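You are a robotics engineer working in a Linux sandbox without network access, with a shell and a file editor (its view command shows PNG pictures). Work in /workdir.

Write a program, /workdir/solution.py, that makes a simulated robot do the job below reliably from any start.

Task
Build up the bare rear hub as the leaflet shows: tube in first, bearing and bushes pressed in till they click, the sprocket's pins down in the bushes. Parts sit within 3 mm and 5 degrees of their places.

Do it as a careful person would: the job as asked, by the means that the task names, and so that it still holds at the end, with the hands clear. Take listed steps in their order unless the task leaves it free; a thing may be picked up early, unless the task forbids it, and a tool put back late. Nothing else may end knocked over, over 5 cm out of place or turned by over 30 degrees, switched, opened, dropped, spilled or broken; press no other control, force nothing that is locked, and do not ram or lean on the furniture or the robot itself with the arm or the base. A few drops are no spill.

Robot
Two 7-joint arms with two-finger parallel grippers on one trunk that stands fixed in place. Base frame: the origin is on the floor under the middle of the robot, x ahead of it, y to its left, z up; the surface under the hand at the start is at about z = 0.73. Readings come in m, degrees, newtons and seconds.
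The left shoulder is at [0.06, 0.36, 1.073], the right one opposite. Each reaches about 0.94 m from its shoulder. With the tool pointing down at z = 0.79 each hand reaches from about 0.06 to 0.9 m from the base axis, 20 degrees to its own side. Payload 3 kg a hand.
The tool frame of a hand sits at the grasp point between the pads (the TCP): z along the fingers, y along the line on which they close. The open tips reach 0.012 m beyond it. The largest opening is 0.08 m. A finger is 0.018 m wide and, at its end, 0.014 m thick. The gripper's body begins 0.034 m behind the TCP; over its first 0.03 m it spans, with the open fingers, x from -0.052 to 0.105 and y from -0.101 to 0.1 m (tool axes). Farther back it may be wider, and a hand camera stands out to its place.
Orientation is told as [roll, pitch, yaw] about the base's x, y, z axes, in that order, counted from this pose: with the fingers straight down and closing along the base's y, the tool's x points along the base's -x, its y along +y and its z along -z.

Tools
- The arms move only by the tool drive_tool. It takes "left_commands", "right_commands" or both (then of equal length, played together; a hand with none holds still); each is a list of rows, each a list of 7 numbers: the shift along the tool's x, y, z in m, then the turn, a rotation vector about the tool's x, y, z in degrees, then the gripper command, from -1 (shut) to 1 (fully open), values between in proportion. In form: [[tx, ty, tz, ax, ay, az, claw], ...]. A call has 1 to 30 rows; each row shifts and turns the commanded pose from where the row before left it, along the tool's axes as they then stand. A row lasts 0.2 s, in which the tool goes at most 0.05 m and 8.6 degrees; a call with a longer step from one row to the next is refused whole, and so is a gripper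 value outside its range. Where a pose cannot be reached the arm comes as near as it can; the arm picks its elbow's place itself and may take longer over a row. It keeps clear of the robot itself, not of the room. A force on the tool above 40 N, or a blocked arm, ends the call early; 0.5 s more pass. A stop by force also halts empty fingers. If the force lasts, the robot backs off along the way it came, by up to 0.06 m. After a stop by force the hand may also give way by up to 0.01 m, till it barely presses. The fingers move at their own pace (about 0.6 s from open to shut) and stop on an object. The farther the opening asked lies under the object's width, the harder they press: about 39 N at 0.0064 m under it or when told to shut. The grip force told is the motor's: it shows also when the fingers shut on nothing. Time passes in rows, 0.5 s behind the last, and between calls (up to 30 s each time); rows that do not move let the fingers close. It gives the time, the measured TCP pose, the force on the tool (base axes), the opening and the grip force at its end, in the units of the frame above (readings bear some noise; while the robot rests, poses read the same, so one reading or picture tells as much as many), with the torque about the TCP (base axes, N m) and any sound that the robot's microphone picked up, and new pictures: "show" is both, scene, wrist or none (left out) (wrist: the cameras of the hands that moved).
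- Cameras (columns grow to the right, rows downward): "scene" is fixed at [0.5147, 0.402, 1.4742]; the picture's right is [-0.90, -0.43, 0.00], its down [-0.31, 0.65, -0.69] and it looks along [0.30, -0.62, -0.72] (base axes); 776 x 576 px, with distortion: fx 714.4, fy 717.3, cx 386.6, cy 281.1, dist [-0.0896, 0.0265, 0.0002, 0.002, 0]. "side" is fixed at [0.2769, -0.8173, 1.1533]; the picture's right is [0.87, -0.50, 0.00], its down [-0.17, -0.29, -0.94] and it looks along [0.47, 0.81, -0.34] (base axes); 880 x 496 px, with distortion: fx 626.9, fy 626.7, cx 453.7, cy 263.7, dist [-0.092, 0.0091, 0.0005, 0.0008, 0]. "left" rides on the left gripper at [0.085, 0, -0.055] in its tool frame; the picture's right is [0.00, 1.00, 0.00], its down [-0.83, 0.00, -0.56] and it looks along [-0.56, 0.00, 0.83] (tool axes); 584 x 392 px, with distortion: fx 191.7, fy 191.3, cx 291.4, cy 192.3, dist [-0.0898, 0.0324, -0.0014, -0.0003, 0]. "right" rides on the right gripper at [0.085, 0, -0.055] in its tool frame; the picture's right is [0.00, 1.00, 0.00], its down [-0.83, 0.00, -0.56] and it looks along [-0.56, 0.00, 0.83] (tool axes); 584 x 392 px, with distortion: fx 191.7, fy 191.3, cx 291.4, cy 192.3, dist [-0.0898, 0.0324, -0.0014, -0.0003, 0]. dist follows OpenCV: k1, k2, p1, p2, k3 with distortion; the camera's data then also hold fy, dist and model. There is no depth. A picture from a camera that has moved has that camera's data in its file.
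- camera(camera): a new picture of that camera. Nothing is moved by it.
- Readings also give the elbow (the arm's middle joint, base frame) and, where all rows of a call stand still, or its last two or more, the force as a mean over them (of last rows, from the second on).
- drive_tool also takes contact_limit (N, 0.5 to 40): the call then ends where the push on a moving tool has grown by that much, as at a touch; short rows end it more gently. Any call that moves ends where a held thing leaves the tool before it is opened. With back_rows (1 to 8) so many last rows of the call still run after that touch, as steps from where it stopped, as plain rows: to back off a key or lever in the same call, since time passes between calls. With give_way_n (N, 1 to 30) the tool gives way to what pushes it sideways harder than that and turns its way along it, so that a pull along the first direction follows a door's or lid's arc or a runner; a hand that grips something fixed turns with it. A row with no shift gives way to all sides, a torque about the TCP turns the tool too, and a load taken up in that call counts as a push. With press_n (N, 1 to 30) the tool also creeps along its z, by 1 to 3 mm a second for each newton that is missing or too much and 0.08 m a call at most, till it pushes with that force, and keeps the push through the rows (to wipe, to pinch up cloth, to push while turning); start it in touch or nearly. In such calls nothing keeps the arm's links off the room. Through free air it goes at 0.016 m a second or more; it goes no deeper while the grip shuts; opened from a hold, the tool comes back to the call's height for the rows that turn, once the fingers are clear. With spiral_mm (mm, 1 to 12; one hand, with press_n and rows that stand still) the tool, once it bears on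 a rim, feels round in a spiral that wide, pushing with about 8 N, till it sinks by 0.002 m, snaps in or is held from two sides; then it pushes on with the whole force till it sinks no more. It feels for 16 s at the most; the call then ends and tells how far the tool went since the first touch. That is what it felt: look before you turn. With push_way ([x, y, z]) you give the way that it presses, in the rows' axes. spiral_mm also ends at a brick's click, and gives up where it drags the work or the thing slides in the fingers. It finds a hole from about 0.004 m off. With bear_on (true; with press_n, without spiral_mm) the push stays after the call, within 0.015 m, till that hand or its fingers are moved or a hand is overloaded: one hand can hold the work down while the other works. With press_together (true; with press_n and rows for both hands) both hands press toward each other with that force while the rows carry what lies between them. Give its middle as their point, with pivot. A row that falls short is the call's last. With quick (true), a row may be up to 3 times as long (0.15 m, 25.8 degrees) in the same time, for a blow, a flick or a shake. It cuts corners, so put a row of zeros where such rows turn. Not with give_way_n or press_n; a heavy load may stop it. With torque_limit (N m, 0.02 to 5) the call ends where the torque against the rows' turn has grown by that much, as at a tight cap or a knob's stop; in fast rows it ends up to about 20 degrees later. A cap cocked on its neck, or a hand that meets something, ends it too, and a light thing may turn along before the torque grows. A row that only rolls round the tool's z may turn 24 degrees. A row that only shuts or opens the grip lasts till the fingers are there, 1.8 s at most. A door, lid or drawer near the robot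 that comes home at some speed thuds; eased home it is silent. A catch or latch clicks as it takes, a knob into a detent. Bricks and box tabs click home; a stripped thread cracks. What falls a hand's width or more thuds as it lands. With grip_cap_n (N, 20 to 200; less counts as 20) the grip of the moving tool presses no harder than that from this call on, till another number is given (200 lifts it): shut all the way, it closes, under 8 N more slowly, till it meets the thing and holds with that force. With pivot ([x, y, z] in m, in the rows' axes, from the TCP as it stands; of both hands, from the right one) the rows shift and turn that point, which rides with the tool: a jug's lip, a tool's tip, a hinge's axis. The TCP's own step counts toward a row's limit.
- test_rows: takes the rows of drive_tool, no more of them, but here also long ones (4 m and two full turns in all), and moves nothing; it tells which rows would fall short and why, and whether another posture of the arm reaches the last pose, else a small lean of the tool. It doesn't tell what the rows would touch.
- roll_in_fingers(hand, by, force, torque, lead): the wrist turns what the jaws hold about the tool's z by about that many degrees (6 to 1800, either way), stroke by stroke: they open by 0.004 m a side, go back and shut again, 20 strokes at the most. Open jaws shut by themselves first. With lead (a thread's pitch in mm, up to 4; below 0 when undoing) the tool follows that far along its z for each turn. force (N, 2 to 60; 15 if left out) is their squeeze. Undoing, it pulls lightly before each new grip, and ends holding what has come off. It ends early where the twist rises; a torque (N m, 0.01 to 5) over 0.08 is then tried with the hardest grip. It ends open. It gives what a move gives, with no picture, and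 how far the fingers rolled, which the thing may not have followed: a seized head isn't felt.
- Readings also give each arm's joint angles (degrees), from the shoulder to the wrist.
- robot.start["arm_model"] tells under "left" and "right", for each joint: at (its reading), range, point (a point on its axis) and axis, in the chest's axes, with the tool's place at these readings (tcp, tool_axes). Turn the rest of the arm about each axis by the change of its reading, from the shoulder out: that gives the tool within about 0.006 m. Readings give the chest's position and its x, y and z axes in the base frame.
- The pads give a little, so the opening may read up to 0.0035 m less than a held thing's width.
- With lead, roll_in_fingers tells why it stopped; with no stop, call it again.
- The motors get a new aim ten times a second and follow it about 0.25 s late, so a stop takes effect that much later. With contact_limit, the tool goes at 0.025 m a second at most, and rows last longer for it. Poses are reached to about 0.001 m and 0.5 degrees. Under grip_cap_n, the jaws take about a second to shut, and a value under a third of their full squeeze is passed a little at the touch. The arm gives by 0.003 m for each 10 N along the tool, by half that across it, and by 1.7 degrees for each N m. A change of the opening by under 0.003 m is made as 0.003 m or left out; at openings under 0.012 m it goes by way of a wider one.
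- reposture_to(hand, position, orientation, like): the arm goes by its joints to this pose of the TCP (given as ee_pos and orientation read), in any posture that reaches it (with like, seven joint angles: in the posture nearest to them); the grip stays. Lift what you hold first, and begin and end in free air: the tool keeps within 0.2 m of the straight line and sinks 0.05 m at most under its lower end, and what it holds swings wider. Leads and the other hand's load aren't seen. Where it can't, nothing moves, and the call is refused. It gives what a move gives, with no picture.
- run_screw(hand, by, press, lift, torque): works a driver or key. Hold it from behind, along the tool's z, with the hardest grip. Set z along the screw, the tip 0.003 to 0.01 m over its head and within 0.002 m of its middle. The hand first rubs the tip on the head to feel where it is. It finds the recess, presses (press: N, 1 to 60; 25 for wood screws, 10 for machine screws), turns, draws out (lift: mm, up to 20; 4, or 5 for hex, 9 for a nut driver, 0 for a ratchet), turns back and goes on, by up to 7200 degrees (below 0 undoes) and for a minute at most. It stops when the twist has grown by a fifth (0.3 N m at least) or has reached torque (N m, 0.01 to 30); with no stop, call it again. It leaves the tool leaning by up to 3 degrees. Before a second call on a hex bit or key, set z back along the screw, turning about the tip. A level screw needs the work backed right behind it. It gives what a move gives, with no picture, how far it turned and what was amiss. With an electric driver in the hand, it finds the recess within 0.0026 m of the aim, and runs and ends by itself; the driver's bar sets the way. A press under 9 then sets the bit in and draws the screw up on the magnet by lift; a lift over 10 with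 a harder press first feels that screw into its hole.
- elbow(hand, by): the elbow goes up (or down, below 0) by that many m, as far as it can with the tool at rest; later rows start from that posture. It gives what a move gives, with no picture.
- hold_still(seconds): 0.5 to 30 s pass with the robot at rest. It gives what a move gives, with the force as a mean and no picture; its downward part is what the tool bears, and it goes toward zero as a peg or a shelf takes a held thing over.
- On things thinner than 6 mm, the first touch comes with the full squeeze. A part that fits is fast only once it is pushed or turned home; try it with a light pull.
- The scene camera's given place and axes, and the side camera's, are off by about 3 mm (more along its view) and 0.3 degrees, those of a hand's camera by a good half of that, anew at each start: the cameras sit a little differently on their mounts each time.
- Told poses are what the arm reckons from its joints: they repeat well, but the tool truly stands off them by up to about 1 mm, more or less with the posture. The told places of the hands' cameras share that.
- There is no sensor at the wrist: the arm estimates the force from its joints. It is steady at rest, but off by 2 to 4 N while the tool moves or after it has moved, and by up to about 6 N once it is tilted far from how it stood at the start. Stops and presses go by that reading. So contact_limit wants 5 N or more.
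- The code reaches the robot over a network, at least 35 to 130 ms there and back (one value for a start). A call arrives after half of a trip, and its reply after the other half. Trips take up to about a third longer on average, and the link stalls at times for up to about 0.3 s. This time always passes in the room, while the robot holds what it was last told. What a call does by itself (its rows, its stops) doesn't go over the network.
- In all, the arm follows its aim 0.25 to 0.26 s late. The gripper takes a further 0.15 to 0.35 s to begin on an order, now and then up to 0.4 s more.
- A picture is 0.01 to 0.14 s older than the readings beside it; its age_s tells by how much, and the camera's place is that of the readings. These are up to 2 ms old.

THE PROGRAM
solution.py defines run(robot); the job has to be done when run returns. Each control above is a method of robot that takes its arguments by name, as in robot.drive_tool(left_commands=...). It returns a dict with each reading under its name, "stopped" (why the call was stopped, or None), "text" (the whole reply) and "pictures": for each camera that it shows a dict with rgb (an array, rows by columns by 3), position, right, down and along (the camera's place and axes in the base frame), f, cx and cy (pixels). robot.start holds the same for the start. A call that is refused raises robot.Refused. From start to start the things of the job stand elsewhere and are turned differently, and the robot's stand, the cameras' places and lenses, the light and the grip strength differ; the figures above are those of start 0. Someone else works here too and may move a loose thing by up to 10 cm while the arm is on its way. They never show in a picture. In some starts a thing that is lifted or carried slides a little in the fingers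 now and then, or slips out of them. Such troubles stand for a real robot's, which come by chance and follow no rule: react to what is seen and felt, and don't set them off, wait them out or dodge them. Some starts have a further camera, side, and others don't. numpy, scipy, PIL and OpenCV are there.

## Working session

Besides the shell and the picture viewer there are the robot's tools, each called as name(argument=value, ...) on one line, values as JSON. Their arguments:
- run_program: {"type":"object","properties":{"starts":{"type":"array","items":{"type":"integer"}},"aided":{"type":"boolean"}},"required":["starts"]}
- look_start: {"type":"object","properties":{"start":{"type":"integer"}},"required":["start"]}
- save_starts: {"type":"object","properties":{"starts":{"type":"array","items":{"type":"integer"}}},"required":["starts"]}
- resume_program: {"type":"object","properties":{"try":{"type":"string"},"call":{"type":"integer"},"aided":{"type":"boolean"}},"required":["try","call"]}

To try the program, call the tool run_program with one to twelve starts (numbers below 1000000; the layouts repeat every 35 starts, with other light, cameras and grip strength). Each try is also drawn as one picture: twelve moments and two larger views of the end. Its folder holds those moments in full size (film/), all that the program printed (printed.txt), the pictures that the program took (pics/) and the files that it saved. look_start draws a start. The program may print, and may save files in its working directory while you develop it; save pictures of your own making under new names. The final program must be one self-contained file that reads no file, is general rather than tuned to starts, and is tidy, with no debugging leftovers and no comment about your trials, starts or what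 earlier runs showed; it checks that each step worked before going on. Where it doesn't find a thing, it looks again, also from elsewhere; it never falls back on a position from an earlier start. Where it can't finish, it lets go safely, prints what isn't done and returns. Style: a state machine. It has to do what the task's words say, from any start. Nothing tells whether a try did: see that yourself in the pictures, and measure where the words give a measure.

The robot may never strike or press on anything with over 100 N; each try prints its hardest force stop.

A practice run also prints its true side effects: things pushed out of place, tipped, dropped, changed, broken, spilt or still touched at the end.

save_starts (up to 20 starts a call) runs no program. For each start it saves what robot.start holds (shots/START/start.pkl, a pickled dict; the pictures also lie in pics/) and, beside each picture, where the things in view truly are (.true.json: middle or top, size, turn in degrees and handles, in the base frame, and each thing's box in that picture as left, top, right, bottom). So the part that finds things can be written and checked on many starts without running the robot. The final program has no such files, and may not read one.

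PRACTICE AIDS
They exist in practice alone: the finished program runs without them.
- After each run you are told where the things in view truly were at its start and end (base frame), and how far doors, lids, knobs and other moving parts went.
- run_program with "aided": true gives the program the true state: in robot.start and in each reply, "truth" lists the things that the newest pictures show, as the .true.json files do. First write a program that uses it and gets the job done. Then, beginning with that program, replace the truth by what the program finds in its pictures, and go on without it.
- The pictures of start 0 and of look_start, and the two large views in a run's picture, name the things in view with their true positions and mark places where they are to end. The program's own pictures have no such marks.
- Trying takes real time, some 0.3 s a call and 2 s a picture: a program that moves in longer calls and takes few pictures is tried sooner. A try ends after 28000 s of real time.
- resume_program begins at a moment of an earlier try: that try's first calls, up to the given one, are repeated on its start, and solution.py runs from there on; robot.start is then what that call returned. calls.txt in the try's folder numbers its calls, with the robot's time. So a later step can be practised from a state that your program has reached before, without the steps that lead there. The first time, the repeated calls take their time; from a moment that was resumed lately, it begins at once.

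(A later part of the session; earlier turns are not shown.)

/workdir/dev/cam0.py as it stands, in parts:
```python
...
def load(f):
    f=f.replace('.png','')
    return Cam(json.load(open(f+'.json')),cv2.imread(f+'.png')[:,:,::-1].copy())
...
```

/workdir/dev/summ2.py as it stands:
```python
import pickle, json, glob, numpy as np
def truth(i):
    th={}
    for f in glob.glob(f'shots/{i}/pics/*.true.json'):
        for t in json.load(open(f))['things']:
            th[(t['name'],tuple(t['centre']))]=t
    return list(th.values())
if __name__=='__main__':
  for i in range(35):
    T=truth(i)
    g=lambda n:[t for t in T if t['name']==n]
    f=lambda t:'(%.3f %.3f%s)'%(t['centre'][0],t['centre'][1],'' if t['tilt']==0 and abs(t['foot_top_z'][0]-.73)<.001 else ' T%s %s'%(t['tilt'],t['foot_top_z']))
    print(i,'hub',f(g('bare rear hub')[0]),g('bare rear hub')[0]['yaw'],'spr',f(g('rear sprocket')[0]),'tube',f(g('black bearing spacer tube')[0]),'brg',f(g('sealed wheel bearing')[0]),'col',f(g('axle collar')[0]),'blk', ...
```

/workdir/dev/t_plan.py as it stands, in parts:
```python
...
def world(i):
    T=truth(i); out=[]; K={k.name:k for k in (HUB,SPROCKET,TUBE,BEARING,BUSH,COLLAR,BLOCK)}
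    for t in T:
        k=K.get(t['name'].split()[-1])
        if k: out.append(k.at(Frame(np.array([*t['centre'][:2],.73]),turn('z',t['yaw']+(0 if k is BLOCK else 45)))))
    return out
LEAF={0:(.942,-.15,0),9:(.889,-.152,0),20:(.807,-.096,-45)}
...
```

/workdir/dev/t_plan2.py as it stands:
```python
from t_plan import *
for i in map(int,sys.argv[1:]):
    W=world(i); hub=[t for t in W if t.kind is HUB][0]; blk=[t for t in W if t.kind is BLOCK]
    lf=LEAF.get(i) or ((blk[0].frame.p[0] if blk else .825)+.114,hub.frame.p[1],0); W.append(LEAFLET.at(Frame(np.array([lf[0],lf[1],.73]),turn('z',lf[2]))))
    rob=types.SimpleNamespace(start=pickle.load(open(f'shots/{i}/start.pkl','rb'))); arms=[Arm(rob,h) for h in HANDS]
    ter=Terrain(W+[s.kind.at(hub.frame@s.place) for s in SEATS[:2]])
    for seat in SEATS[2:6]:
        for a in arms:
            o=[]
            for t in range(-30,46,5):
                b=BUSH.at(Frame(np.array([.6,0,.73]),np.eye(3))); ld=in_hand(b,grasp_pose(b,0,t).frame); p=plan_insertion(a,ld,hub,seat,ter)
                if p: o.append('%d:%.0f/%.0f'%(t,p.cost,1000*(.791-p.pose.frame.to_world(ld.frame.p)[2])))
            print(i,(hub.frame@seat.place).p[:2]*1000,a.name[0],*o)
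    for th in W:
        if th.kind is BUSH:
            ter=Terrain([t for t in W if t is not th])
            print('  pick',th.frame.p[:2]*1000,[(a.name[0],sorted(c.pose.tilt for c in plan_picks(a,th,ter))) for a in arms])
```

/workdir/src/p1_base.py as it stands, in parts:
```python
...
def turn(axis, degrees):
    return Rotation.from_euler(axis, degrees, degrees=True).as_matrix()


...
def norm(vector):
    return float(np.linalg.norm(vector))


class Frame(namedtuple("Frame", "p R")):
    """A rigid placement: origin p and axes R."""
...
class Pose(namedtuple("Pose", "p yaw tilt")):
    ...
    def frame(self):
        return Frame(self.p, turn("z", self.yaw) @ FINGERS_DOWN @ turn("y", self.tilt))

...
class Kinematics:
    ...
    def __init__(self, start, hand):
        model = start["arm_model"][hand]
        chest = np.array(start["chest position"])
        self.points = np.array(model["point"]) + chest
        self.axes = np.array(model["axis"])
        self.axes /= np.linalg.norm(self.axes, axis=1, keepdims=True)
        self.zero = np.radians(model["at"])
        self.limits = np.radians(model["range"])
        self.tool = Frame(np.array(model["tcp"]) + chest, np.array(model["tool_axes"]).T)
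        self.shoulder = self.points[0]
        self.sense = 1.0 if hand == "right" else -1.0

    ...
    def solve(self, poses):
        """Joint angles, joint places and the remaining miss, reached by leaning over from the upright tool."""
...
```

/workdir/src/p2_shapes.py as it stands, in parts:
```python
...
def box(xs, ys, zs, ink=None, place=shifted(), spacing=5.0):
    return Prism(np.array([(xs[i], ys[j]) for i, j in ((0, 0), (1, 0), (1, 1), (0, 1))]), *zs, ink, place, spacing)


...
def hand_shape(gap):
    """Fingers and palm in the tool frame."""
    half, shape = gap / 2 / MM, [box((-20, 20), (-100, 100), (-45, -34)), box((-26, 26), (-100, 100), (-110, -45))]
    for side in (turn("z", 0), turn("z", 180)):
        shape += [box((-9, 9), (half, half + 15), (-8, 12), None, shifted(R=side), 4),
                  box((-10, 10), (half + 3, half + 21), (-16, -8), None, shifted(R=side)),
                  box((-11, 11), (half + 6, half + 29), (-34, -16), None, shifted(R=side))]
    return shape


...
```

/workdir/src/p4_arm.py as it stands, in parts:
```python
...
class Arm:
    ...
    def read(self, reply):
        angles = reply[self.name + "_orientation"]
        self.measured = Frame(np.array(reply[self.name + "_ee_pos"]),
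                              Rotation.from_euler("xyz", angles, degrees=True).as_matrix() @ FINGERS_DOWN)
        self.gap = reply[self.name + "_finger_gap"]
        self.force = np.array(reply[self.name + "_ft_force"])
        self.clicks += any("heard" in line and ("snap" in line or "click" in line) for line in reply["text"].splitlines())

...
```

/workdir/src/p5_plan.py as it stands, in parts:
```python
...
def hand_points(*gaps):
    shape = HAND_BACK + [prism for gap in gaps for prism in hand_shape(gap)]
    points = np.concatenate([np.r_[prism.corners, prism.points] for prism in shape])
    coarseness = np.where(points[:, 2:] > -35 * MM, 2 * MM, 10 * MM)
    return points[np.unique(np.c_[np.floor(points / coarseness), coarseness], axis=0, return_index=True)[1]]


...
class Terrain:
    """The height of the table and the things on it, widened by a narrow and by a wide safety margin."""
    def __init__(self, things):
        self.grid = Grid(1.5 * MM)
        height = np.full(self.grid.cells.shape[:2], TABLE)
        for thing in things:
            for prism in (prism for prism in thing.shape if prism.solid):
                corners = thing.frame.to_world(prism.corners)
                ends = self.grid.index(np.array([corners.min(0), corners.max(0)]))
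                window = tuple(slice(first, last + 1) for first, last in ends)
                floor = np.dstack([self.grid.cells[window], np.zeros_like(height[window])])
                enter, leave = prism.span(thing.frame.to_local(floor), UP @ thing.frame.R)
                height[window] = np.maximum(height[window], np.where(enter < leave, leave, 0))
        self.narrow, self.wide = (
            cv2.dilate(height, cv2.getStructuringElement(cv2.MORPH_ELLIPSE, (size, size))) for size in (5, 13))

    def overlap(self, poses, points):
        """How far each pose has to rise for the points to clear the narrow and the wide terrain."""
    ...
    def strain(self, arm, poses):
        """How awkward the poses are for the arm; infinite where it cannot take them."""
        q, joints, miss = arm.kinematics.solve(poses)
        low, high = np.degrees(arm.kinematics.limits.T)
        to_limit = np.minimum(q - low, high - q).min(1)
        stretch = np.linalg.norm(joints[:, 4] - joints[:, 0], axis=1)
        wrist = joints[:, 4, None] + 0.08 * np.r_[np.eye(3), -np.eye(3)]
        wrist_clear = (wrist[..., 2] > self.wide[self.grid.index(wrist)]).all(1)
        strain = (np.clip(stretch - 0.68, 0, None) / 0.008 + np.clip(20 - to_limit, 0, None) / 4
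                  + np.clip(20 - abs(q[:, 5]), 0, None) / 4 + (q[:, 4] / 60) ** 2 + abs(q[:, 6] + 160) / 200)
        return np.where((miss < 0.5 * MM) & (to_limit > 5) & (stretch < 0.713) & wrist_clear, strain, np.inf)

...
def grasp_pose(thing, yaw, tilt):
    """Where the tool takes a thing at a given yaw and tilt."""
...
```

```bash
cd /workdir; cat > dev/t_plan3.py <<'E'
from t_plan import *
i=20;W=world(i); lf=LEAF[i]; W.append(LEAFLET.at(Frame(np.array([lf[0],lf[1],.73]),turn('z',lf[2]))))
rob=types.SimpleNamespace(start=pickle.load(open(f'shots/{i}/start.pkl','rb'))); a=Arm(rob,'left')
th=[t for t in W if t.kind is BUSH and t.frame.p[0]>.85][0]; ter=Terrain([t for t in W if t is not th]); pts=hand_points(.048,.036)
for y in (-225,-210,-195,-180):
    P=[grasp_pose(th,y,t) for t in (15,20,25,30,35,40)]; q,j,m=a.kinematics.solve(P)
    print(y,ter.overlap(P,pts)[0]*1000,ter.strain(a,P),m*1000,np.linalg.norm(j[:,4]-j[:,0],axis=1)*1000,q[2])
print(np.degrees(a.kinematics.limits).T)
E
python dev/t_plan3.py
```

```text
-225 [-11.5 -11.5 -11.5 -11.5 -11.5  -3.8] [inf inf inf inf inf inf] [ 8.8  9.3 13.8 37.9 60.9 89. ] [718.5 717.1 707.4 707.6 707.6 707.6] [  11.1   77.8   15.3   47.7   -2.7   33.6 -209. ]
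-210 [-11.5 -11.5 -11.5 -11.5 -11.5 -11.5] [inf inf 4.4 inf inf inf] [ 4.8  0.   0.  29.1 45.9 64. ] [719.3 712.7 702.5 707.6 707.6 707.6] [  17.6   75.3    3.7   51.7    3.2   28.7 -194.7]
-195 [-11.5 -11.5 -11.5 -10.9 -11.5  -2.1] [inf inf 2.8 inf inf inf] [ 4.4  0.   0.  29.3 45.3 62.2] [719.3 712.1 701.8 707.6 707.6 707.6] [  21.1   75.    -1.7   52.2   -1.8   27.9 -172.6]
-180 [-10.   -9.1  -8.   -6.7  -5.3  -3.7] [inf inf 3.2 inf inf inf] [ 6.9  0.3  0.  27.3 46.1 67.3] [718.9 715.6 705.3 707.6 707.6 707.6] [  24.5   76.3   -7.2   49.5   -5.8   31.5 -151.4]
[[-164.  -99. -164.    6. -164.  -33. -209.]
 [ 164.   99.  164.  174.  164.  179.  119.]]
```

```bash
cd /workdir; python - <<'E'
f='/workdir/src/p1_base.py'; s=open(f).read()
s=s.replace('''        self.limits = np.radians(model["range"])
''','''        self.limits = np.radians(model["range"])
        self.limits[3, 0] = np.radians(30)  # the arm is at its longest before the elbow meets its stop
''')
open(f,'w').write(s)
f='/workdir/src/p2_shapes.py'; s=open(f).read()
s=s.replace("box((-10, 10), (half + 3,","box((-9.5, 9.5), (half + 3,").replace("box((-11, 11), (half + 6","box((-10, 10), (half + 6")
open(f,'w').write(s)
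f='/workdir/src/p5_plan.py'; s=open(f).read()
s=s.replace("for size in (5, 13)","for size in (3, 13)").replace("(stretch < 0.713)","(stretch < 0.715)")
open(f,'w').write(s)
E
python dev/t_plan2.py 0 20 8 | grep -v "^20 " | cut -c1-200
```

```text
0 [ 863.2 -157.2] l
0 [ 863.2 -157.2] r -30:24/11 -25:21/12 -20:20/9 -15:18/9 -10:20/12 10:15/12 15:11/9 20:10/9 25:10/12 30:10/12 35:11/12 40:15/6 45:18/6
0 [ 859.2 -100.8] l
0 [ 859.2 -100.8] r -30:23/11 -25:21/12 -20:19/12 -15:19/12 15:13/12 20:12/12 25:12/10 30:14/7 35:18/6
0 [ 802.8 -104.8] l -30:27/11 30:14/12 35:14/12 40:16/12 45:20/12
0 [ 802.8 -104.8] r -30:23/11 -25:20/12 -20:17/12 -15:11/12 -10:10/12 -5:9/12 0:8/12 5:6/12 10:5/12 15:4/12 20:8/12 25:9/12 30:10/12 35:11/12 40:13/12 45:15/12
0 [ 806.8 -161.2] l
0 [ 806.8 -161.2] r -30:22/11 -25:19/12 -20:17/12 -15:15/12 -10:9/12 -5:7/12 0:7/12 5:8/12 10:10/12 15:10/12 20:11/12 25:13/12
  pick [ 694. -198.] [('l', [-30, -25, -20, 20, 25, 30, 35, 40, 45]), ('r', [-30, -25, -20, -15, -10, -5, 0, 5, 10, 15, 20, 25, 30, 35, 40, 45])]
  pick [638. -76.] [('l', [-30, -25, -20, -15, -10, -5, 0, 5, 10, 15, 20, 25, 30, 35, 40, 45]), ('r', [-30, -25, -20, -15, -10, -5, 0, 5, 10, 15, 20, 25, 30, 35, 40, 45])]
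  pick [ 686. -135.] [('l', [-30, -25, -20, -15, -10, -5, 5, 10, 15, 20, 25, 30, 35, 40, 45]), ('r', [-30, -25, -20, -15, -10, -5, 0, 5, 10, 15, 20, 25, 30, 35, 40, 45])]
  pick [709.  -7.] [('l', [-30, -25, -20, -15, -10, -5, 0, 5, 10, 15, 20, 25, 30, 35, 40, 45]), ('r', [-30, -25, -20, -15, -10, -5, 0, 5, 10, 15, 20, 25, 30, 35, 40, 45])]
  pick [733. -47.] [('l', [-25, -20, -15, -10, -5, 0, 5, 10, 15, 20, 25, 30, 35, 40, 45]), ('r', [-30, -25, -20, -15, -10, -5, 0, 5, 10, 15, 20, 25, 30, 35])]
  pick [828. 238.] [('l', [-30, -25, -20, -15, -10, -5, 0, 5, 10, 15, 20, 25, 30, 35, 40, 45]), ('r', [])]
  pick [858.  70.] [('l', [-30, -25, 20, 25, 30, 35, 40, 45]), ('r', [])]
  pick [839.   8.] [('l', [25, 30, 35, 40]), ('r', [30, 35, 40, 45])]
8 [ 862.6 -202.7] l
8 [ 862.6 -202.7] r -30:23/12 -25:20/12 -20:18/10 -15:16/11 -10:16/12 10:11/12 15:9/11 20:8/10 25:9/12 30:10/12 35:11/12 40:13/10 45:17/6
8 [ 857.7 -146.4] l
8 [ 857.7 -146.4] r -30:22/12 -25:20/12 -20:18/11 -15:17/12 -10:15/12 10:14/12 15:12/12 20:11/11 25:13/8
8 [ 801.4 -151.3] l
8 [ 801.4 -151.3] r -30:23/12 -25:20/12 -20:17/12 -15:15/12 -10:13/12 -5:8/12 0:6/12 5:5/12 10:8/12 15:8/12 20:8/12 25:9/12 30:10/12 35:11/12 40:13/12 45:15/12
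8 [ 806.3 -207.6] l
8 [ 806.3 -207.6] r -30:22/12 -25:19/12 -20:17/12 -15:11/12 -10:9/12 -5:7/12 0:6/12 5:7/12 10:8/12 15:11/11 20:14/10
  pick [623.  10.] [('l', [-30, -25, -20, -15, -10, -5, 0, 5, 10, 15, 20, 25, 30, 35, 40, 45]), ('r', [-30, -25, -20, -15, -10, -5, 0, 5, 10, 15, 20, 25, 30, 35, 40, 45])]
  pick [677. -89.] [('l', [-30, -25, -20, -15, -10, -5, 0, 5, 10, 15, 20, 25, 30, 35, 40, 45]), ('r', [-30, -25, -20, -15, -10, -5, 0, 5, 10, 15, 20, 25, 30, 35, 40, 45])]
  pick [820.  52.] [('l', [-30, -25, -20, -15, -10, 10, 15, 20, 25, 30, 35, 40, 45]), ('r', [-30, 30, 35, 40, 45])]
  pick [623. -46.] [('l', [-30, -25, -20, -15, -10, -5, 0, 5, 10, 15, 20, 25, 30, 35, 40, 45]), ('r', [-30, -25, -20, -15, -10, -5, 0, 5, 10, 15, 20, 25, 30, 35, 40, 45])]
```

```bash
cd /workdir && ls . src dev runs && wc -l src/* && cat src/p1_base.py src/p2_shapes.py
```

```text
.:
dev
pics
runs
shots
solution.py
src
start0

dev:
__pycache__
cam0.py
col.py
col2.py
geo1.py
geo2.py
leaf.png
leaf2.png
lib0.py
m1.png
m22.npy
mont.py
pp.sh
summ.py
summ.txt
summ2.py
survey_run.py
t.png
t2.png
t_fine.py
t_ik.py
t_m.py
t_plan.py
t_plan2.py
t_plan3.py
t_survey.py
tile.py
vis.py

runs:
003_start9
004_start22
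005_start22
006_start22
007_start22
008_start0
008_start1
008_start10
008_start2
008_start20
008_start3
008_start4
008_start5
008_start6
008_start7
008_start8
008_start9

src:
p1_base.py
p2_shapes.py
p3_vision.py
p4_arm.py
p5_plan.py
  116 src/p1_base.py
  175 src/p2_shapes.py
  225 src/p3_vision.py
   92 src/p4_arm.py
  188 src/p5_plan.py
  796 total
import copy
import math
from collections import namedtuple

import cv2
import numpy as np
from scipy.spatial.transform import Rotation

MM = 0.001
UP = np.array([0.0, 0.0, 1.0])
HANDS = ("left", "right")
FINGERS_DOWN = np.diag([-1.0, 1.0, -1.0])


def turn(axis, degrees):
    return Rotation.from_euler(axis, degrees, degrees=True).as_matrix()


def heading(degrees):
    return np.array([math.cos(math.radians(degrees)), math.sin(math.radians(degrees)), 0.0])


def azimuth(vector):
    return math.degrees(math.atan2(vector[1], vector[0]))


def wrapped(angle, period=360.0):
    return (angle + period / 2) % period - period / 2


def norm(vector):
    return float(np.linalg.norm(vector))


class Frame(namedtuple("Frame", "p R")):
    """A rigid placement: origin p and axes R."""

    def to_world(self, points):
        return np.asarray(points) @ self.R.T + self.p

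    def to_local(self, points):
        return (np.asarray(points) - self.p) @ self.R

    def __matmul__(self, other):
        return Frame(self.to_world(other.p), self.R @ other.R)

    def inverse(self):
        return Frame(-self.p @ self.R, self.R.T)


class Pose(namedtuple("Pose", "p yaw tilt")):
    """A tool pose whose jaws close horizontally. The yaw is not wrapped; a positive tilt raises the camera."""

    @property
    def frame(self):
        return Frame(self.p, turn("z", self.yaw) @ FINGERS_DOWN @ turn("y", self.tilt))

    def shifted(self, by):
        return self._replace(p=self.p + by)

    def at_height(self, z):
        return self._replace(p=np.array([self.p[0], self.p[1], z]))

    def towards(self, goal, step, angle):
        """Evenly spaced poses up to the goal, no more than `step` m and `angle` degrees apart."""
        swing = math.hypot(goal.yaw - self.yaw, goal.tilt - self.tilt)
        count = max(1, math.ceil(norm(goal.p - self.p) / step), math.ceil(swing / angle))
        return [Pose(*(a + (b - a) * k / count for a, b in zip(self, goal))) for k in range(1, count + 1)]


class Kinematics:
    """Tells how comfortably one arm reaches tool poses."""

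    def __init__(self, start, hand):
        model = start["arm_model"][hand]
        chest = np.array(start["chest position"])
        self.points = np.array(model["point"]) + chest
        self.axes = np.array(model["axis"])
        self.axes /= np.linalg.norm(self.axes, axis=1, keepdims=True)
        self.zero = np.radians(model["at"])
        self.limits = np.radians(model["range"])
        self.limits[3, 0] = np.radians(30)  # the arm is at its longest before the elbow meets its stop
        self.tool = Frame(np.array(model["tcp"]) + chest, np.array(model["tool_axes"]).T)
        self.shoulder = self.points[0]
        self.sense = 1.0 if hand == "right" else -1.0

    def radial(self, point):
        return azimuth(point - self.shoulder)

    def forward(self, q):
        R, t = np.tile(np.eye(3), (len(q), 1, 1)), np.zeros((len(q), 3))
        points, axes = [], []
        for j in range(7):
            points.append(R @ self.points[j] + t)
            axes.append(R @ self.axes[j])
            R = R @ Rotation.from_rotvec(np.outer(q[:, j] - self.zero[j], self.axes[j])).as_matrix()
            t = points[-1] - R @ self.points[j]
        return R @ self.tool.p + t, R @ self.tool.R, np.stack(points, 1), np.stack(axes, 1)

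    def solve(self, poses):
        """Joint angles, joint places and the remaining miss, reached by leaning over from the upright tool."""
        goal = np.array([pose.p for pose in poses])
        yaw, tilt = np.array([pose[1:] for pose in poses], float).T
        radial = np.degrees(np.arctan2(*(goal - self.shoulder).T[1::-1]))
        q = np.radians(np.tile([0.0, 30.0, 0.0, 110.0, 0.0, 40.0, 0.0], (len(poses), 1)))
        q[:, 0], q[:, 6] = np.radians(self.sense * radial), np.radians(self.sense * (radial - yaw))
        level = Rotation.from_euler("z", yaw[:, None], degrees=True).as_matrix() @ FINGERS_DOWN
        for lean in np.clip(np.arange(-2, 22) / 10, 0, 1):
            wanted = level @ Rotation.from_euler("y", lean * tilt[:, None], degrees=True).as_matrix()
            p, R, points, axes = self.forward(q)
            twist = Rotation.from_matrix(wanted @ R.transpose(0, 2, 1)).as_rotvec()
            error = np.concatenate([goal - p, 0.3 * twist], 1)
            J = np.concatenate([np.cross(axes, p[:, None] - points), 0.3 * axes], 2)
            gain = np.linalg.solve(J.transpose(0, 2, 1) @ J + 3e-4 * np.eye(6), error[..., None])
            q = np.clip(q + np.clip((J @ gain)[..., 0], -0.3, 0.3), *self.limits.T)
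        return np.degrees(q), points, np.linalg.norm(error, axis=1)


def shifted(x=0.0, y=0.0, z=0.0, R=np.eye(3)):
    return Frame(np.array([x, y, z]) * MM, R)


def nudge(motion):
    """The frame reached by a shift (m) and a rotation vector (rad)."""
    return Frame(motion[:3], cv2.Rodrigues(motion[3:])[0])


# Inks tell how brightness and warmth of colour change from inside a contour to outside it.
DARK, LIGHT, WARM, PALE = np.array([1.0, 0.0]), np.array([-1.0, 0.0]), np.array([0.0, -0.8]), np.array([-0.4, -0.8])
SEAL = np.array([0.7, -0.4])


class Prism:
    """A convex solid, given in mm. Without height it is only a mark on the face that looks along its z."""

    def __init__(self, corners, low, high, ink=None, place=shifted(), spacing=2.5):
        self.recipe = corners, low, high, ink, place, spacing
        self.ink, self.solid = ink, high > low
        lower, upper = (place.to_world(np.c_[corners, np.full(len(corners), z)] * MM) for z in (low, high))
        self.corners, self.axis = np.r_[lower, upper], place.R[:, 2]
        self.middle = self.corners.mean(0)
        sides = np.cross(np.roll(lower, -1, 0) - lower, self.axis)
        self.normals = np.r_[sides / np.linalg.norm(sides, axis=1, keepdims=True), [-self.axis, self.axis]]
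        self.offsets = (self.normals * np.r_[lower, lower[:1], upper[:1]]).sum(1)
        n, samples = len(corners), []
        for k in range(n):
            edges = [(upper[k - 1], upper[k], (k - 1) % n, n + 1), (lower[k - 1], lower[k], (k - 1) % n, n),
                     (lower[k], upper[k], (k - 1) % n, k)]
            for a, b, *faces in edges if self.solid else edges[:1]:
                count = max(1, round(norm(b - a) / (spacing * MM)))
                samples += [(a + (b - a) * (j + 0.5) / count, (b - a) / norm(b - a), faces) for j in range(count)]
        self.points, self.tangents, self.faces = (np.array(column) for column in zip(*samples))

    def placed(self, frame):
        corners, low, high, ink, place, spacing = self.recipe
        return Prism(corners, low, high, ink, frame @ place, spacing)

    def outline(self, eye):
        """Which edge points lie on the silhouette."""
        facing = self.normals @ eye > self.offsets
        if self.solid:
            return facing[self.faces[:, 0]] != facing[self.faces[:, 1]]
        return np.full(len(self.points), facing[-1])

    def span(self, origins, directions, margin=0.0):
        """Where lines enter and leave the solid, grown by a margin."""
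        room, rate = self.offsets + margin - origins @ self.normals.T, directions @ self.normals.T
        t = room / np.where(abs(rate) < 1e-12, 1e-12, rate)
        return np.where(rate <= -1e-12, t, -np.inf).max(-1), np.where(rate > -1e-12, t, np.inf).min(-1)

    def hides(self, points, eye, margin):
        enter, leave = self.span(points, eye - points, margin)
        return np.maximum(enter, 0) < np.minimum(leave, 1)


def cylinder(radius, low, high, ink=None, x=0.0, y=0.0, R=np.eye(3)):
    count = 4 * round(4 + radius / 6)
    corners = np.array([heading(360 * k / count)[:2] for k in range(count)]) * radius / math.cos(math.pi / count)
    return Prism(corners, low, high, ink, shifted(x, y, 0, R), max(2.5, radius / 6))


def circle(radius, z, ink, x=0.0, y=0.0):
    """A mark on an upper face, or at height 0 on the underside."""
    return cylinder(radius, z, z, ink, x, y, np.eye(3) if z else turn("x", 180))


def box(xs, ys, zs, ink=None, place=shifted(), spacing=5.0):
    return Prism(np.array([(xs[i], ys[j]) for i, j in ((0, 0), (1, 0), (1, 1), (0, 1))]), *zs, ink, place, spacing)


class Thing(namedtuple("Thing", "kind frame shape")):
    """An object at its place. Its origin is the middle of its underside."""

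    @property
    def axis(self):
        return self.frame.R[:, 2]

    @property
    def middle(self):
        return self.frame.p + self.axis * self.kind.height / 2

    def at(self, frame):
        return self._replace(frame=frame)

    def hides(self, points, eye, margin=1.0 * MM):
        points, eye = self.frame.to_local(points), self.frame.to_local(eye)
        return np.any([prism.hides(points, eye, margin) for prism in self.shape if prism.solid], axis=0)

    def contours(self, eye):
        """Points, tangents, outward directions and inks of the contours that the eye sees, in the thing's axes."""
        eye, found = self.frame.to_local(eye), []
        for prism in self.shape:
            if prism.ink is not None:
                shown = prism.outline(eye)
                points = prism.points[shown]
                found.append(np.c_[points, prism.tangents[shown], points - prism.middle,
                                   np.tile(prism.ink, (len(points), 1))])
        found = np.concatenate(found)
        for prism in self.shape:
            if prism.solid:
                found = found[~prism.hides(found[:, :3], eye, -0.2 * MM)]
        return np.split(found, [3, 6, 9], axis=1)


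class Kind:
    """A sort of object: its shape, its size and the ways it can rest on a level surface."""

    def __init__(self, name, radius, height, shape, turns=(0,), rolls=(), flips=False):
        self.name, self.radius, self.height, self.shape = name, radius * MM, height * MM, shape
        self.turned = len(turns) > 1
        self.rests = [shifted(R=turn("z", yaw)) for yaw in turns]
        self.rests += [shifted(z=height, R=turn("x", 180))] * flips
        self.rests += [shifted(z=radius, R=turn("z", yaw) @ turn("y", 90)) @ shifted(z=-height / 2) for yaw in rolls]

    def at(self, frame):
        return Thing(self, frame, self.shape)


TABLE = 0.73
BOLT_CIRCLE = [40 * heading(90 * k)[:2] for k in range(4)]
QUARTER = range(0, 90, 10)
HUB = Kind("hub", 74, 88, [
    cylinder(74, 8, 11, PALE), cylinder(74, 47, 50, PALE), cylinder(64, 0, 61), cylinder(21, 61, 88),
    circle(16.3, 88, DARK), *(circle(12.2, 61, DARK, *spot) for spot in BOLT_CIRCLE)], QUARTER)
SPROCKET = Kind("sprocket", 67, 38, [
    cylinder(50, 16, 22), cylinder(67, 22, 28), cylinder(28, 28, 38), circle(28, 38, LIGHT), circle(22, 38, DARK),
    *(cylinder(6.2, 28, 32, None, *spot) for spot in BOLT_CIRCLE), *(circle(6, 32, LIGHT, *spot) for spot in BOLT_CIRCLE)],
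    QUARTER)
TUBE = Kind("tube", 8.5, 42, [cylinder(8.5, 0, 42, DARK)], rolls=range(0, 180, 15))
BEARING = Kind("bearing", 16, 10, [
    cylinder(16, 0, 10), circle(16, 10, PALE), circle(13.3, 10, SEAL), circle(8.7, 10, -SEAL), circle(6, 10, DARK)])
BUSH = Kind("bush", 12, 28, [cylinder(12, 0, 28, DARK), circle(7.5, 28, LIGHT), circle(7.5, 0, LIGHT)],
            rolls=range(0, 180, 15))
COLLAR = Kind("collar", 12, 24, [
    cylinder(5.8, 0, 8, WARM), cylinder(12, 8, 24, WARM), circle(3.5, 24, DARK), circle(3.5, 0, DARK)],
    rolls=range(0, 360, 20), flips=True)
BLOCK = Kind("block", 35, 14, [box((-25, 25), (-25, 25), (0, 14), WARM), circle(6.5, 14, DARK)], QUARTER)
LEAFLET = Kind("leaflet", 210, 265, [
    box((0, 300), (-210, 210), (-2, 0), PALE, shifted(R=turn("y", -62)), 12), box((100, 195), (-210, 210), (0, 150))],
    range(-8, 9, 2))


def hand_shape(gap):
    """Fingers and palm in the tool frame."""
    half, shape = gap / 2 / MM, [box((-20, 20), (-100, 100), (-45, -34)), box((-26, 26), (-100, 100), (-110, -45))]
    for side in (turn("z", 0), turn("z", 180)):
        shape += [box((-9, 9), (half, half + 15), (-8, 12), None, shifted(R=side), 4),
                  box((-9.5, 9.5), (half + 3, half + 21), (-16, -8), None, shifted(R=side)),
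                  box((-10, 10), (half + 6, half + 29), (-34, -16), None, shifted(R=side))]
    return shape


HAND_BACK = [box((72, 110), (-14, 14), (-86, -49)), box((30, 80), (-8, 8), (-100, -72)),
             box((-53, -26), (-16, 16), (-85, -47)), box((-48, 48), (-48, 48), (-270, -110), spacing=20)]


class Grip(namedtuple("Grip", "width level reversible")):
    """How a part is taken: its width, the fingertips' height over its underside, and whether its ends are alike."""


GRIPS = {TUBE: Grip(17 * MM, 24 * MM, True), BEARING: Grip(32 * MM, 5 * MM, True), BUSH: Grip(24 * MM, 13 * MM, True),
         SPROCKET: Grip(56 * MM, 29.5 * MM, False), COLLAR: Grip(24 * MM, 11.5 * MM, False)}


class Seat(namedtuple("Seat", "kind place depth pressed")):
    """Where a part belongs in the hub's axes, how far below the opening that is, and whether it has to click."""


SEATS = [Seat(TUBE, shifted(z=39), 42 * MM, False), Seat(BEARING, shifted(z=81), 7 * MM, True),
         *(Seat(BUSH, shifted(*spot, 40), 21 * MM, True) for spot in BOLT_CIRCLE),
         Seat(SPROCKET, shifted(z=52), 16 * MM, False), Seat(COLLAR, shifted(z=83), 8 * MM, False)]
```

```bash
cd /workdir && cat src/p3_vision.py
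```

```text
CAMERA_MOUNT = shifted(85, 0, -55, turn("y", -34.2) @ turn("z", 90))


class View:
    """One picture from a hand's camera, with the hand and its load as they stood in it."""

    def __init__(self, picture, mount_error, gap):
        axes = np.array([picture["right"], picture["down"], picture["along"]]).T
        told = Frame(np.array(picture["position"]), Rotation.from_matrix(axes).as_matrix())
        self.frame, self.tool = told @ mount_error, told @ CAMERA_MOUNT.inverse()
        self.blockers = [Thing(None, self.tool, hand_shape(gap))]
        self.focal = np.array([picture["f"], picture.get("fy", picture["f"])])
        self.centre = np.array([picture["cx"], picture["cy"]])
        self.distortion = picture.get("dist", np.zeros(5))
        self.size = np.array(picture["rgb"].shape[1::-1])
        rgb = cv2.GaussianBlur(picture["rgb"].astype(np.float32), (0, 0), 0.8) + 8
        hue = np.log(rgb[..., 0] / rgb[..., 2])
        blueness = float(np.percentile(hue, 88)) - hue
        rgb /= np.median(rgb[blueness >= min(0.24, np.percentile(blueness, 98))], axis=0)
        tones = np.dstack([rgb.mean(2), rgb[..., 0] - rgb[..., 2]])
        filled = np.maximum((0.3 - blueness) / 0.12, (0.75 - tones[..., 0]) / 0.15)
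        self.classes = np.clip(np.dstack([filled, 2 * tones[..., 0] - 2]), 0, 1)
        self.slopes = np.dstack([cv2.Sobel(tones, -1, *order, scale=1 / 8) for order in ((1, 0), (0, 1))])

    def turned_by(self, slip):
        view = copy.copy(self)
        view.frame = self.frame @ slip
        return view

    def pixels(self, local):
        xy = local[..., :2] / np.maximum(local[..., 2:], 1e-3)
        r2 = np.minimum((xy ** 2).sum(-1, keepdims=True), 9)
        k1, k2, p1, p2, k3 = self.distortion
        gain = 1 + r2 * (k1 + r2 * (k2 + r2 * k3)) + 2 * (p2 * xy[..., :1] + p1 * xy[..., 1:])
        return (xy * gain + r2 * (p2, p1)) * self.focal + self.centre

    def project(self, points):
        return self.pixels(self.frame.to_local(points))

    def sees(self, points, others=()):
        uv = self.project(points)
        seen = ((uv > 2) & (uv < self.size - 3)).all(1)
        for other in (*self.blockers, *others):
            seen[seen] = ~other.hides(points[seen], self.frame.p)
        return seen

    def contours(self, thing, others=()):
        """A thing's visible contour points in its own axes, with their pixels, picture normals and inks."""
        contours = thing.contours(self.frame.p)
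        seen = self.sees(thing.frame.to_world(contours[0]), others)
        points, tangents, outward, inks = (column[seen] for column in contours)
        uv, along, out = (self.project(thing.frame.to_world(points + 1e-3 * way)) for way in (0, tangents, outward))
        normals = (along - uv)[:, ::-1] * (1, -1)
        normals *= np.sign((normals * (out - uv)).sum(1, keepdims=True))
        return points, uv, normals / (np.linalg.norm(normals, axis=1, keepdims=True) + 1e-12), inks

    def response(self, uv, normals, inks, quality=cv2.INTER_LINEAR):
        """How strongly the picture shows each expected edge at several pixels per contour point."""
        slopes = cv2.remap(self.slopes, uv.astype(np.float32), None, quality)
        weights = (normals[:, :, None] * inks[:, None, :]).reshape(-1, 4, 1).astype(np.float32)
        return (slopes @ weights)[..., 0]

    def edges(self, thing, reach, others=()):
        """Contour points with the edges found within `reach` pixels of them."""
        points, uv, normals, inks = self.contours(thing, others)
        if not len(points):
            return points, uv, normals, np.zeros(0, bool)
        steps = np.arange(-reach - 0.25, reach + 0.3, 0.25)
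        profile = self.response(uv[:, None] + normals[:, None] * steps[:, None], normals, inks, cv2.INTER_CUBIC)
        before, here, after = profile[:, :-2], profile[:, 1:-1], profile[:, 2:]
        peaks = here * ((here > before) & (here >= after)) * np.exp(-0.5 * (steps[1:-1] / reach) ** 2)
        best = np.arange(len(uv)), peaks.argmax(1)
        bend = np.maximum(2 * here[best] - before[best] - after[best], 1e-6)
        distance = steps[1:-1][best[1]] + 0.125 * np.clip((after[best] - before[best]) / bend, -1, 1)
        return points, uv + normals * distance[:, None], normals, peaks[best] > 0.025


Match = namedtuple("Match", "thing quality mount")


def slack(shift, tilt=0.0, yaw=0.0):
    """How far a pose may be off along and about three axes, from mm and degrees."""
    return np.r_[np.multiply(shift, MM) * np.ones(3), np.radians(np.r_[np.multiply(tilt, np.ones(2)), yaw])]


def resting(thing, height=1.0):
    """The slack of a thing that rests on a level surface."""
    return slack((20, 20, height), 0, 20 if thing.kind.turned or abs(thing.axis[2]) < 0.5 else 0)


def fit(thing, views, freedom, others=(), axes=np.eye(3), mount=np.zeros(6), reaches=(3, 2, 1.5, 1.2)):
    """Moves a thing, and if given slack the camera on its mount, till its contours lie on the pictures' edges."""
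    pivot, scale = Frame(thing.middle, axes), np.r_[freedom, mount]
    free, state = np.eye(12)[scale > 0], np.zeros(12)

    def placed(x):
        return pivot @ nudge(x[:6] * freedom) @ pivot.inverse() @ thing.frame

    def misses(x):
        frame, slip = placed(x), nudge(x[6:] * mount)
        return np.concatenate([
            ((view.pixels(((view.frame @ slip).inverse() @ frame).to_world(points)) - uv) * normals).sum(1)[found]
            for view, (points, uv, normals, found) in zip(views, edges)])

    for reach in reaches:
        slip = nudge(state[6:] * mount)
        edges = [view.turned_by(slip).edges(thing.at(placed(state)), reach, others) for view in views]
        miss = misses(state)
        J = np.array([misses(state + 0.01 * unit) - miss for unit in free]).T / 0.01
        step = np.zeros(len(free))
        for _ in range(4):
            weighted = J.T / (1 + ((miss + J @ step) / (0.4 * reach)) ** 2)
            step = -np.linalg.solve(weighted @ J + 2 * np.eye(len(free)), weighted @ miss + 2 * free @ state)
        state += step @ free
    expected = sum(len(found) for *_, found in edges)
    quality = np.exp(-misses(state) ** 2).sum() / (expected + 8)
    return Match(thing.at(placed(state)), float(quality), nudge(state[6:] * mount))


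def scan(thing, views, radius, step, others=()):
    """Shifts a thing over a level grid. Gives the best agreement with the pictures and the thing at that place."""
    line = np.arange(-radius, radius + step / 2, step)
    offsets = np.stack(np.meshgrid(line, line), -1).reshape(-1, 2)
    total, count = np.zeros(len(offsets)), 8
    for view in views:
        points, uv, normals, inks = view.contours(thing, others)
        if len(points):
            world = thing.frame.to_world(points)
            rates = np.stack([(view.project(world + MM * way) - uv) / MM for way in np.eye(3)[:2]], 1)
            total += np.tanh(view.response(uv[:, None] + offsets @ rates, normals, inks) / 0.1).sum(0)
            count += len(points)
    best = total.argmax()
    return total[best] / count, thing.at(Frame(thing.frame.p + np.r_[offsets[best], 0], thing.frame.R))


def recognise(things, views, radius, others=()):
    """The best match among several guesses of what is at a place, and how it rests."""
    scores = [scan(thing, views, radius, max(2 * MM, radius / 10), others) for thing in things]
    scores.sort(key=lambda score: -score[0])
    matches = [fit(thing, views, resting(thing, 2), others) for _, thing in scores[:3]]
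    return max(matches, key=lambda match: match.quality)


def guesses(kinds, spot, yaw=0.0):
    return [kind.at(Frame(spot, turn("z", yaw)) @ rest) for kind in kinds for rest in kind.rests]


class Grid:
    """A grid over the working area, seen from above."""

    def __init__(self, step):
        self.step, self.low = step, np.array([0.3, -0.65])
        self.cells = np.stack(np.meshgrid(np.arange(0.3, 1.15, step), np.arange(-0.65, 0.65, step), indexing="ij"), -1)

    def index(self, points):
        cells = np.clip(np.rint((points[..., :2] - self.low) / self.step), 0, np.array(self.cells.shape[:2]) - 1)
        return tuple(np.moveaxis(cells.astype(int), -1, 0))

    def classes(self, views, z):
        """How far the views agree that a cell at this height is not blue table, and that it is bright."""
        points, total = np.dstack([self.cells, np.full(self.cells.shape[:2], z)]), 0
        for view in views:
            uv = view.project(points).astype(np.float32)
            seen = ((uv > 0) & (uv < view.size * (1, 0.85))).all(-1, keepdims=True)
            total = total + seen * np.dstack([cv2.remap(view.classes, uv, None, cv2.INTER_LINEAR), seen])
        return np.moveaxis((total[..., :2] + (1e-6, 0)) / (total[..., 2:] + 1e-6), -1, 0)

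    def mean(self, layer, region, size):
        """The mean of a layer over a region round every cell."""
        line = np.arange(-round(size / self.step), round(size / self.step) + 1) * self.step
        kernel = region(*np.meshgrid(line, line, indexing="ij")).astype(float)
        return cv2.filter2D(layer, -1, kernel / kernel.sum())

    def blobs(self, filled, inner, outer):
        """High where a filled disc stands out from a mostly empty ring."""
        disc = self.mean(filled, lambda x, y: np.hypot(x, y) <= inner, inner)
        ring = self.mean(filled, lambda x, y: abs(np.hypot(x, y) - outer) <= 5 * MM, outer + 5 * MM)
        return disc - ring

    def peaks(self, score, least, apart, z=TABLE):
        score, spots = score.copy(), []
        while score.max() > least and len(spots) < 40:
            spot = self.cells[np.unravel_index(score.argmax(), score.shape)]
            score[np.linalg.norm(self.cells - spot, axis=-1) < apart] = least
            spots.append(np.r_[spot, z])
        return spots


def find_leaflet(views):
    grid, scores, yaws = Grid(5 * MM), [], range(-84, 85, 6)
    filled, bright = grid.classes(views, TABLE)
    for yaw in yaws:
        def strip(near, far, c=heading(yaw)[0], s=heading(yaw)[1]):
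            return lambda x, y: (abs(y * c - x * s) < 0.21) & (near < x * c + y * s) & (x * c + y * s < far)
        scores.append(grid.mean(filled * (1 + bright) / 2, strip(0, 0.05), 0.22)
                      - grid.mean(filled, strip(-0.025, 0), 0.22))
    scores = np.array(scores)
    matches = [recognise(guesses([LEAFLET], spot, yaws[scores.argmax(0)[grid.index(spot)]]), views, 25 * MM)
               for spot in grid.peaks(scores.max(0), 0.3, 0.1)[:3]]
    return max(matches, key=lambda match: match.quality, default=None)


def find_large(kind, views, others=()):
    grid = Grid(4 * MM)
    filled = grid.classes(views, TABLE + 0.6 * kind.height)[0]
    spots = grid.peaks(grid.blobs(filled, 0.75 * kind.radius, kind.radius + 15 * MM), 0.15, kind.radius)
    matches = [recognise(guesses([kind], spot), views, 0.4 * kind.radius, others) for spot in spots[:8]
               if not any(covers(other, spot) for other in others)]
    return max(matches, key=lambda match: match.quality, default=None)


def covers(thing, spot):
    return bool(thing.hides(np.array([spot]), spot + UP)[0])


def find_small(kinds, views, others=()):
    grid, matches = Grid(2 * MM), []
    filled = grid.classes(views, TABLE + 10 * MM)[0]
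    for spot in grid.peaks(grid.blobs(filled, 10 * MM, 28 * MM), 0.2, 22 * MM):
        if not any(covers(other, spot) for other in others):
            near = sorted(views, key=lambda view: norm(view.frame.p - spot))[:4]
            matches.append(recognise(guesses(kinds, spot), near, 12 * MM, others))
    return sorted(matches, key=lambda match: -match.quality)
```

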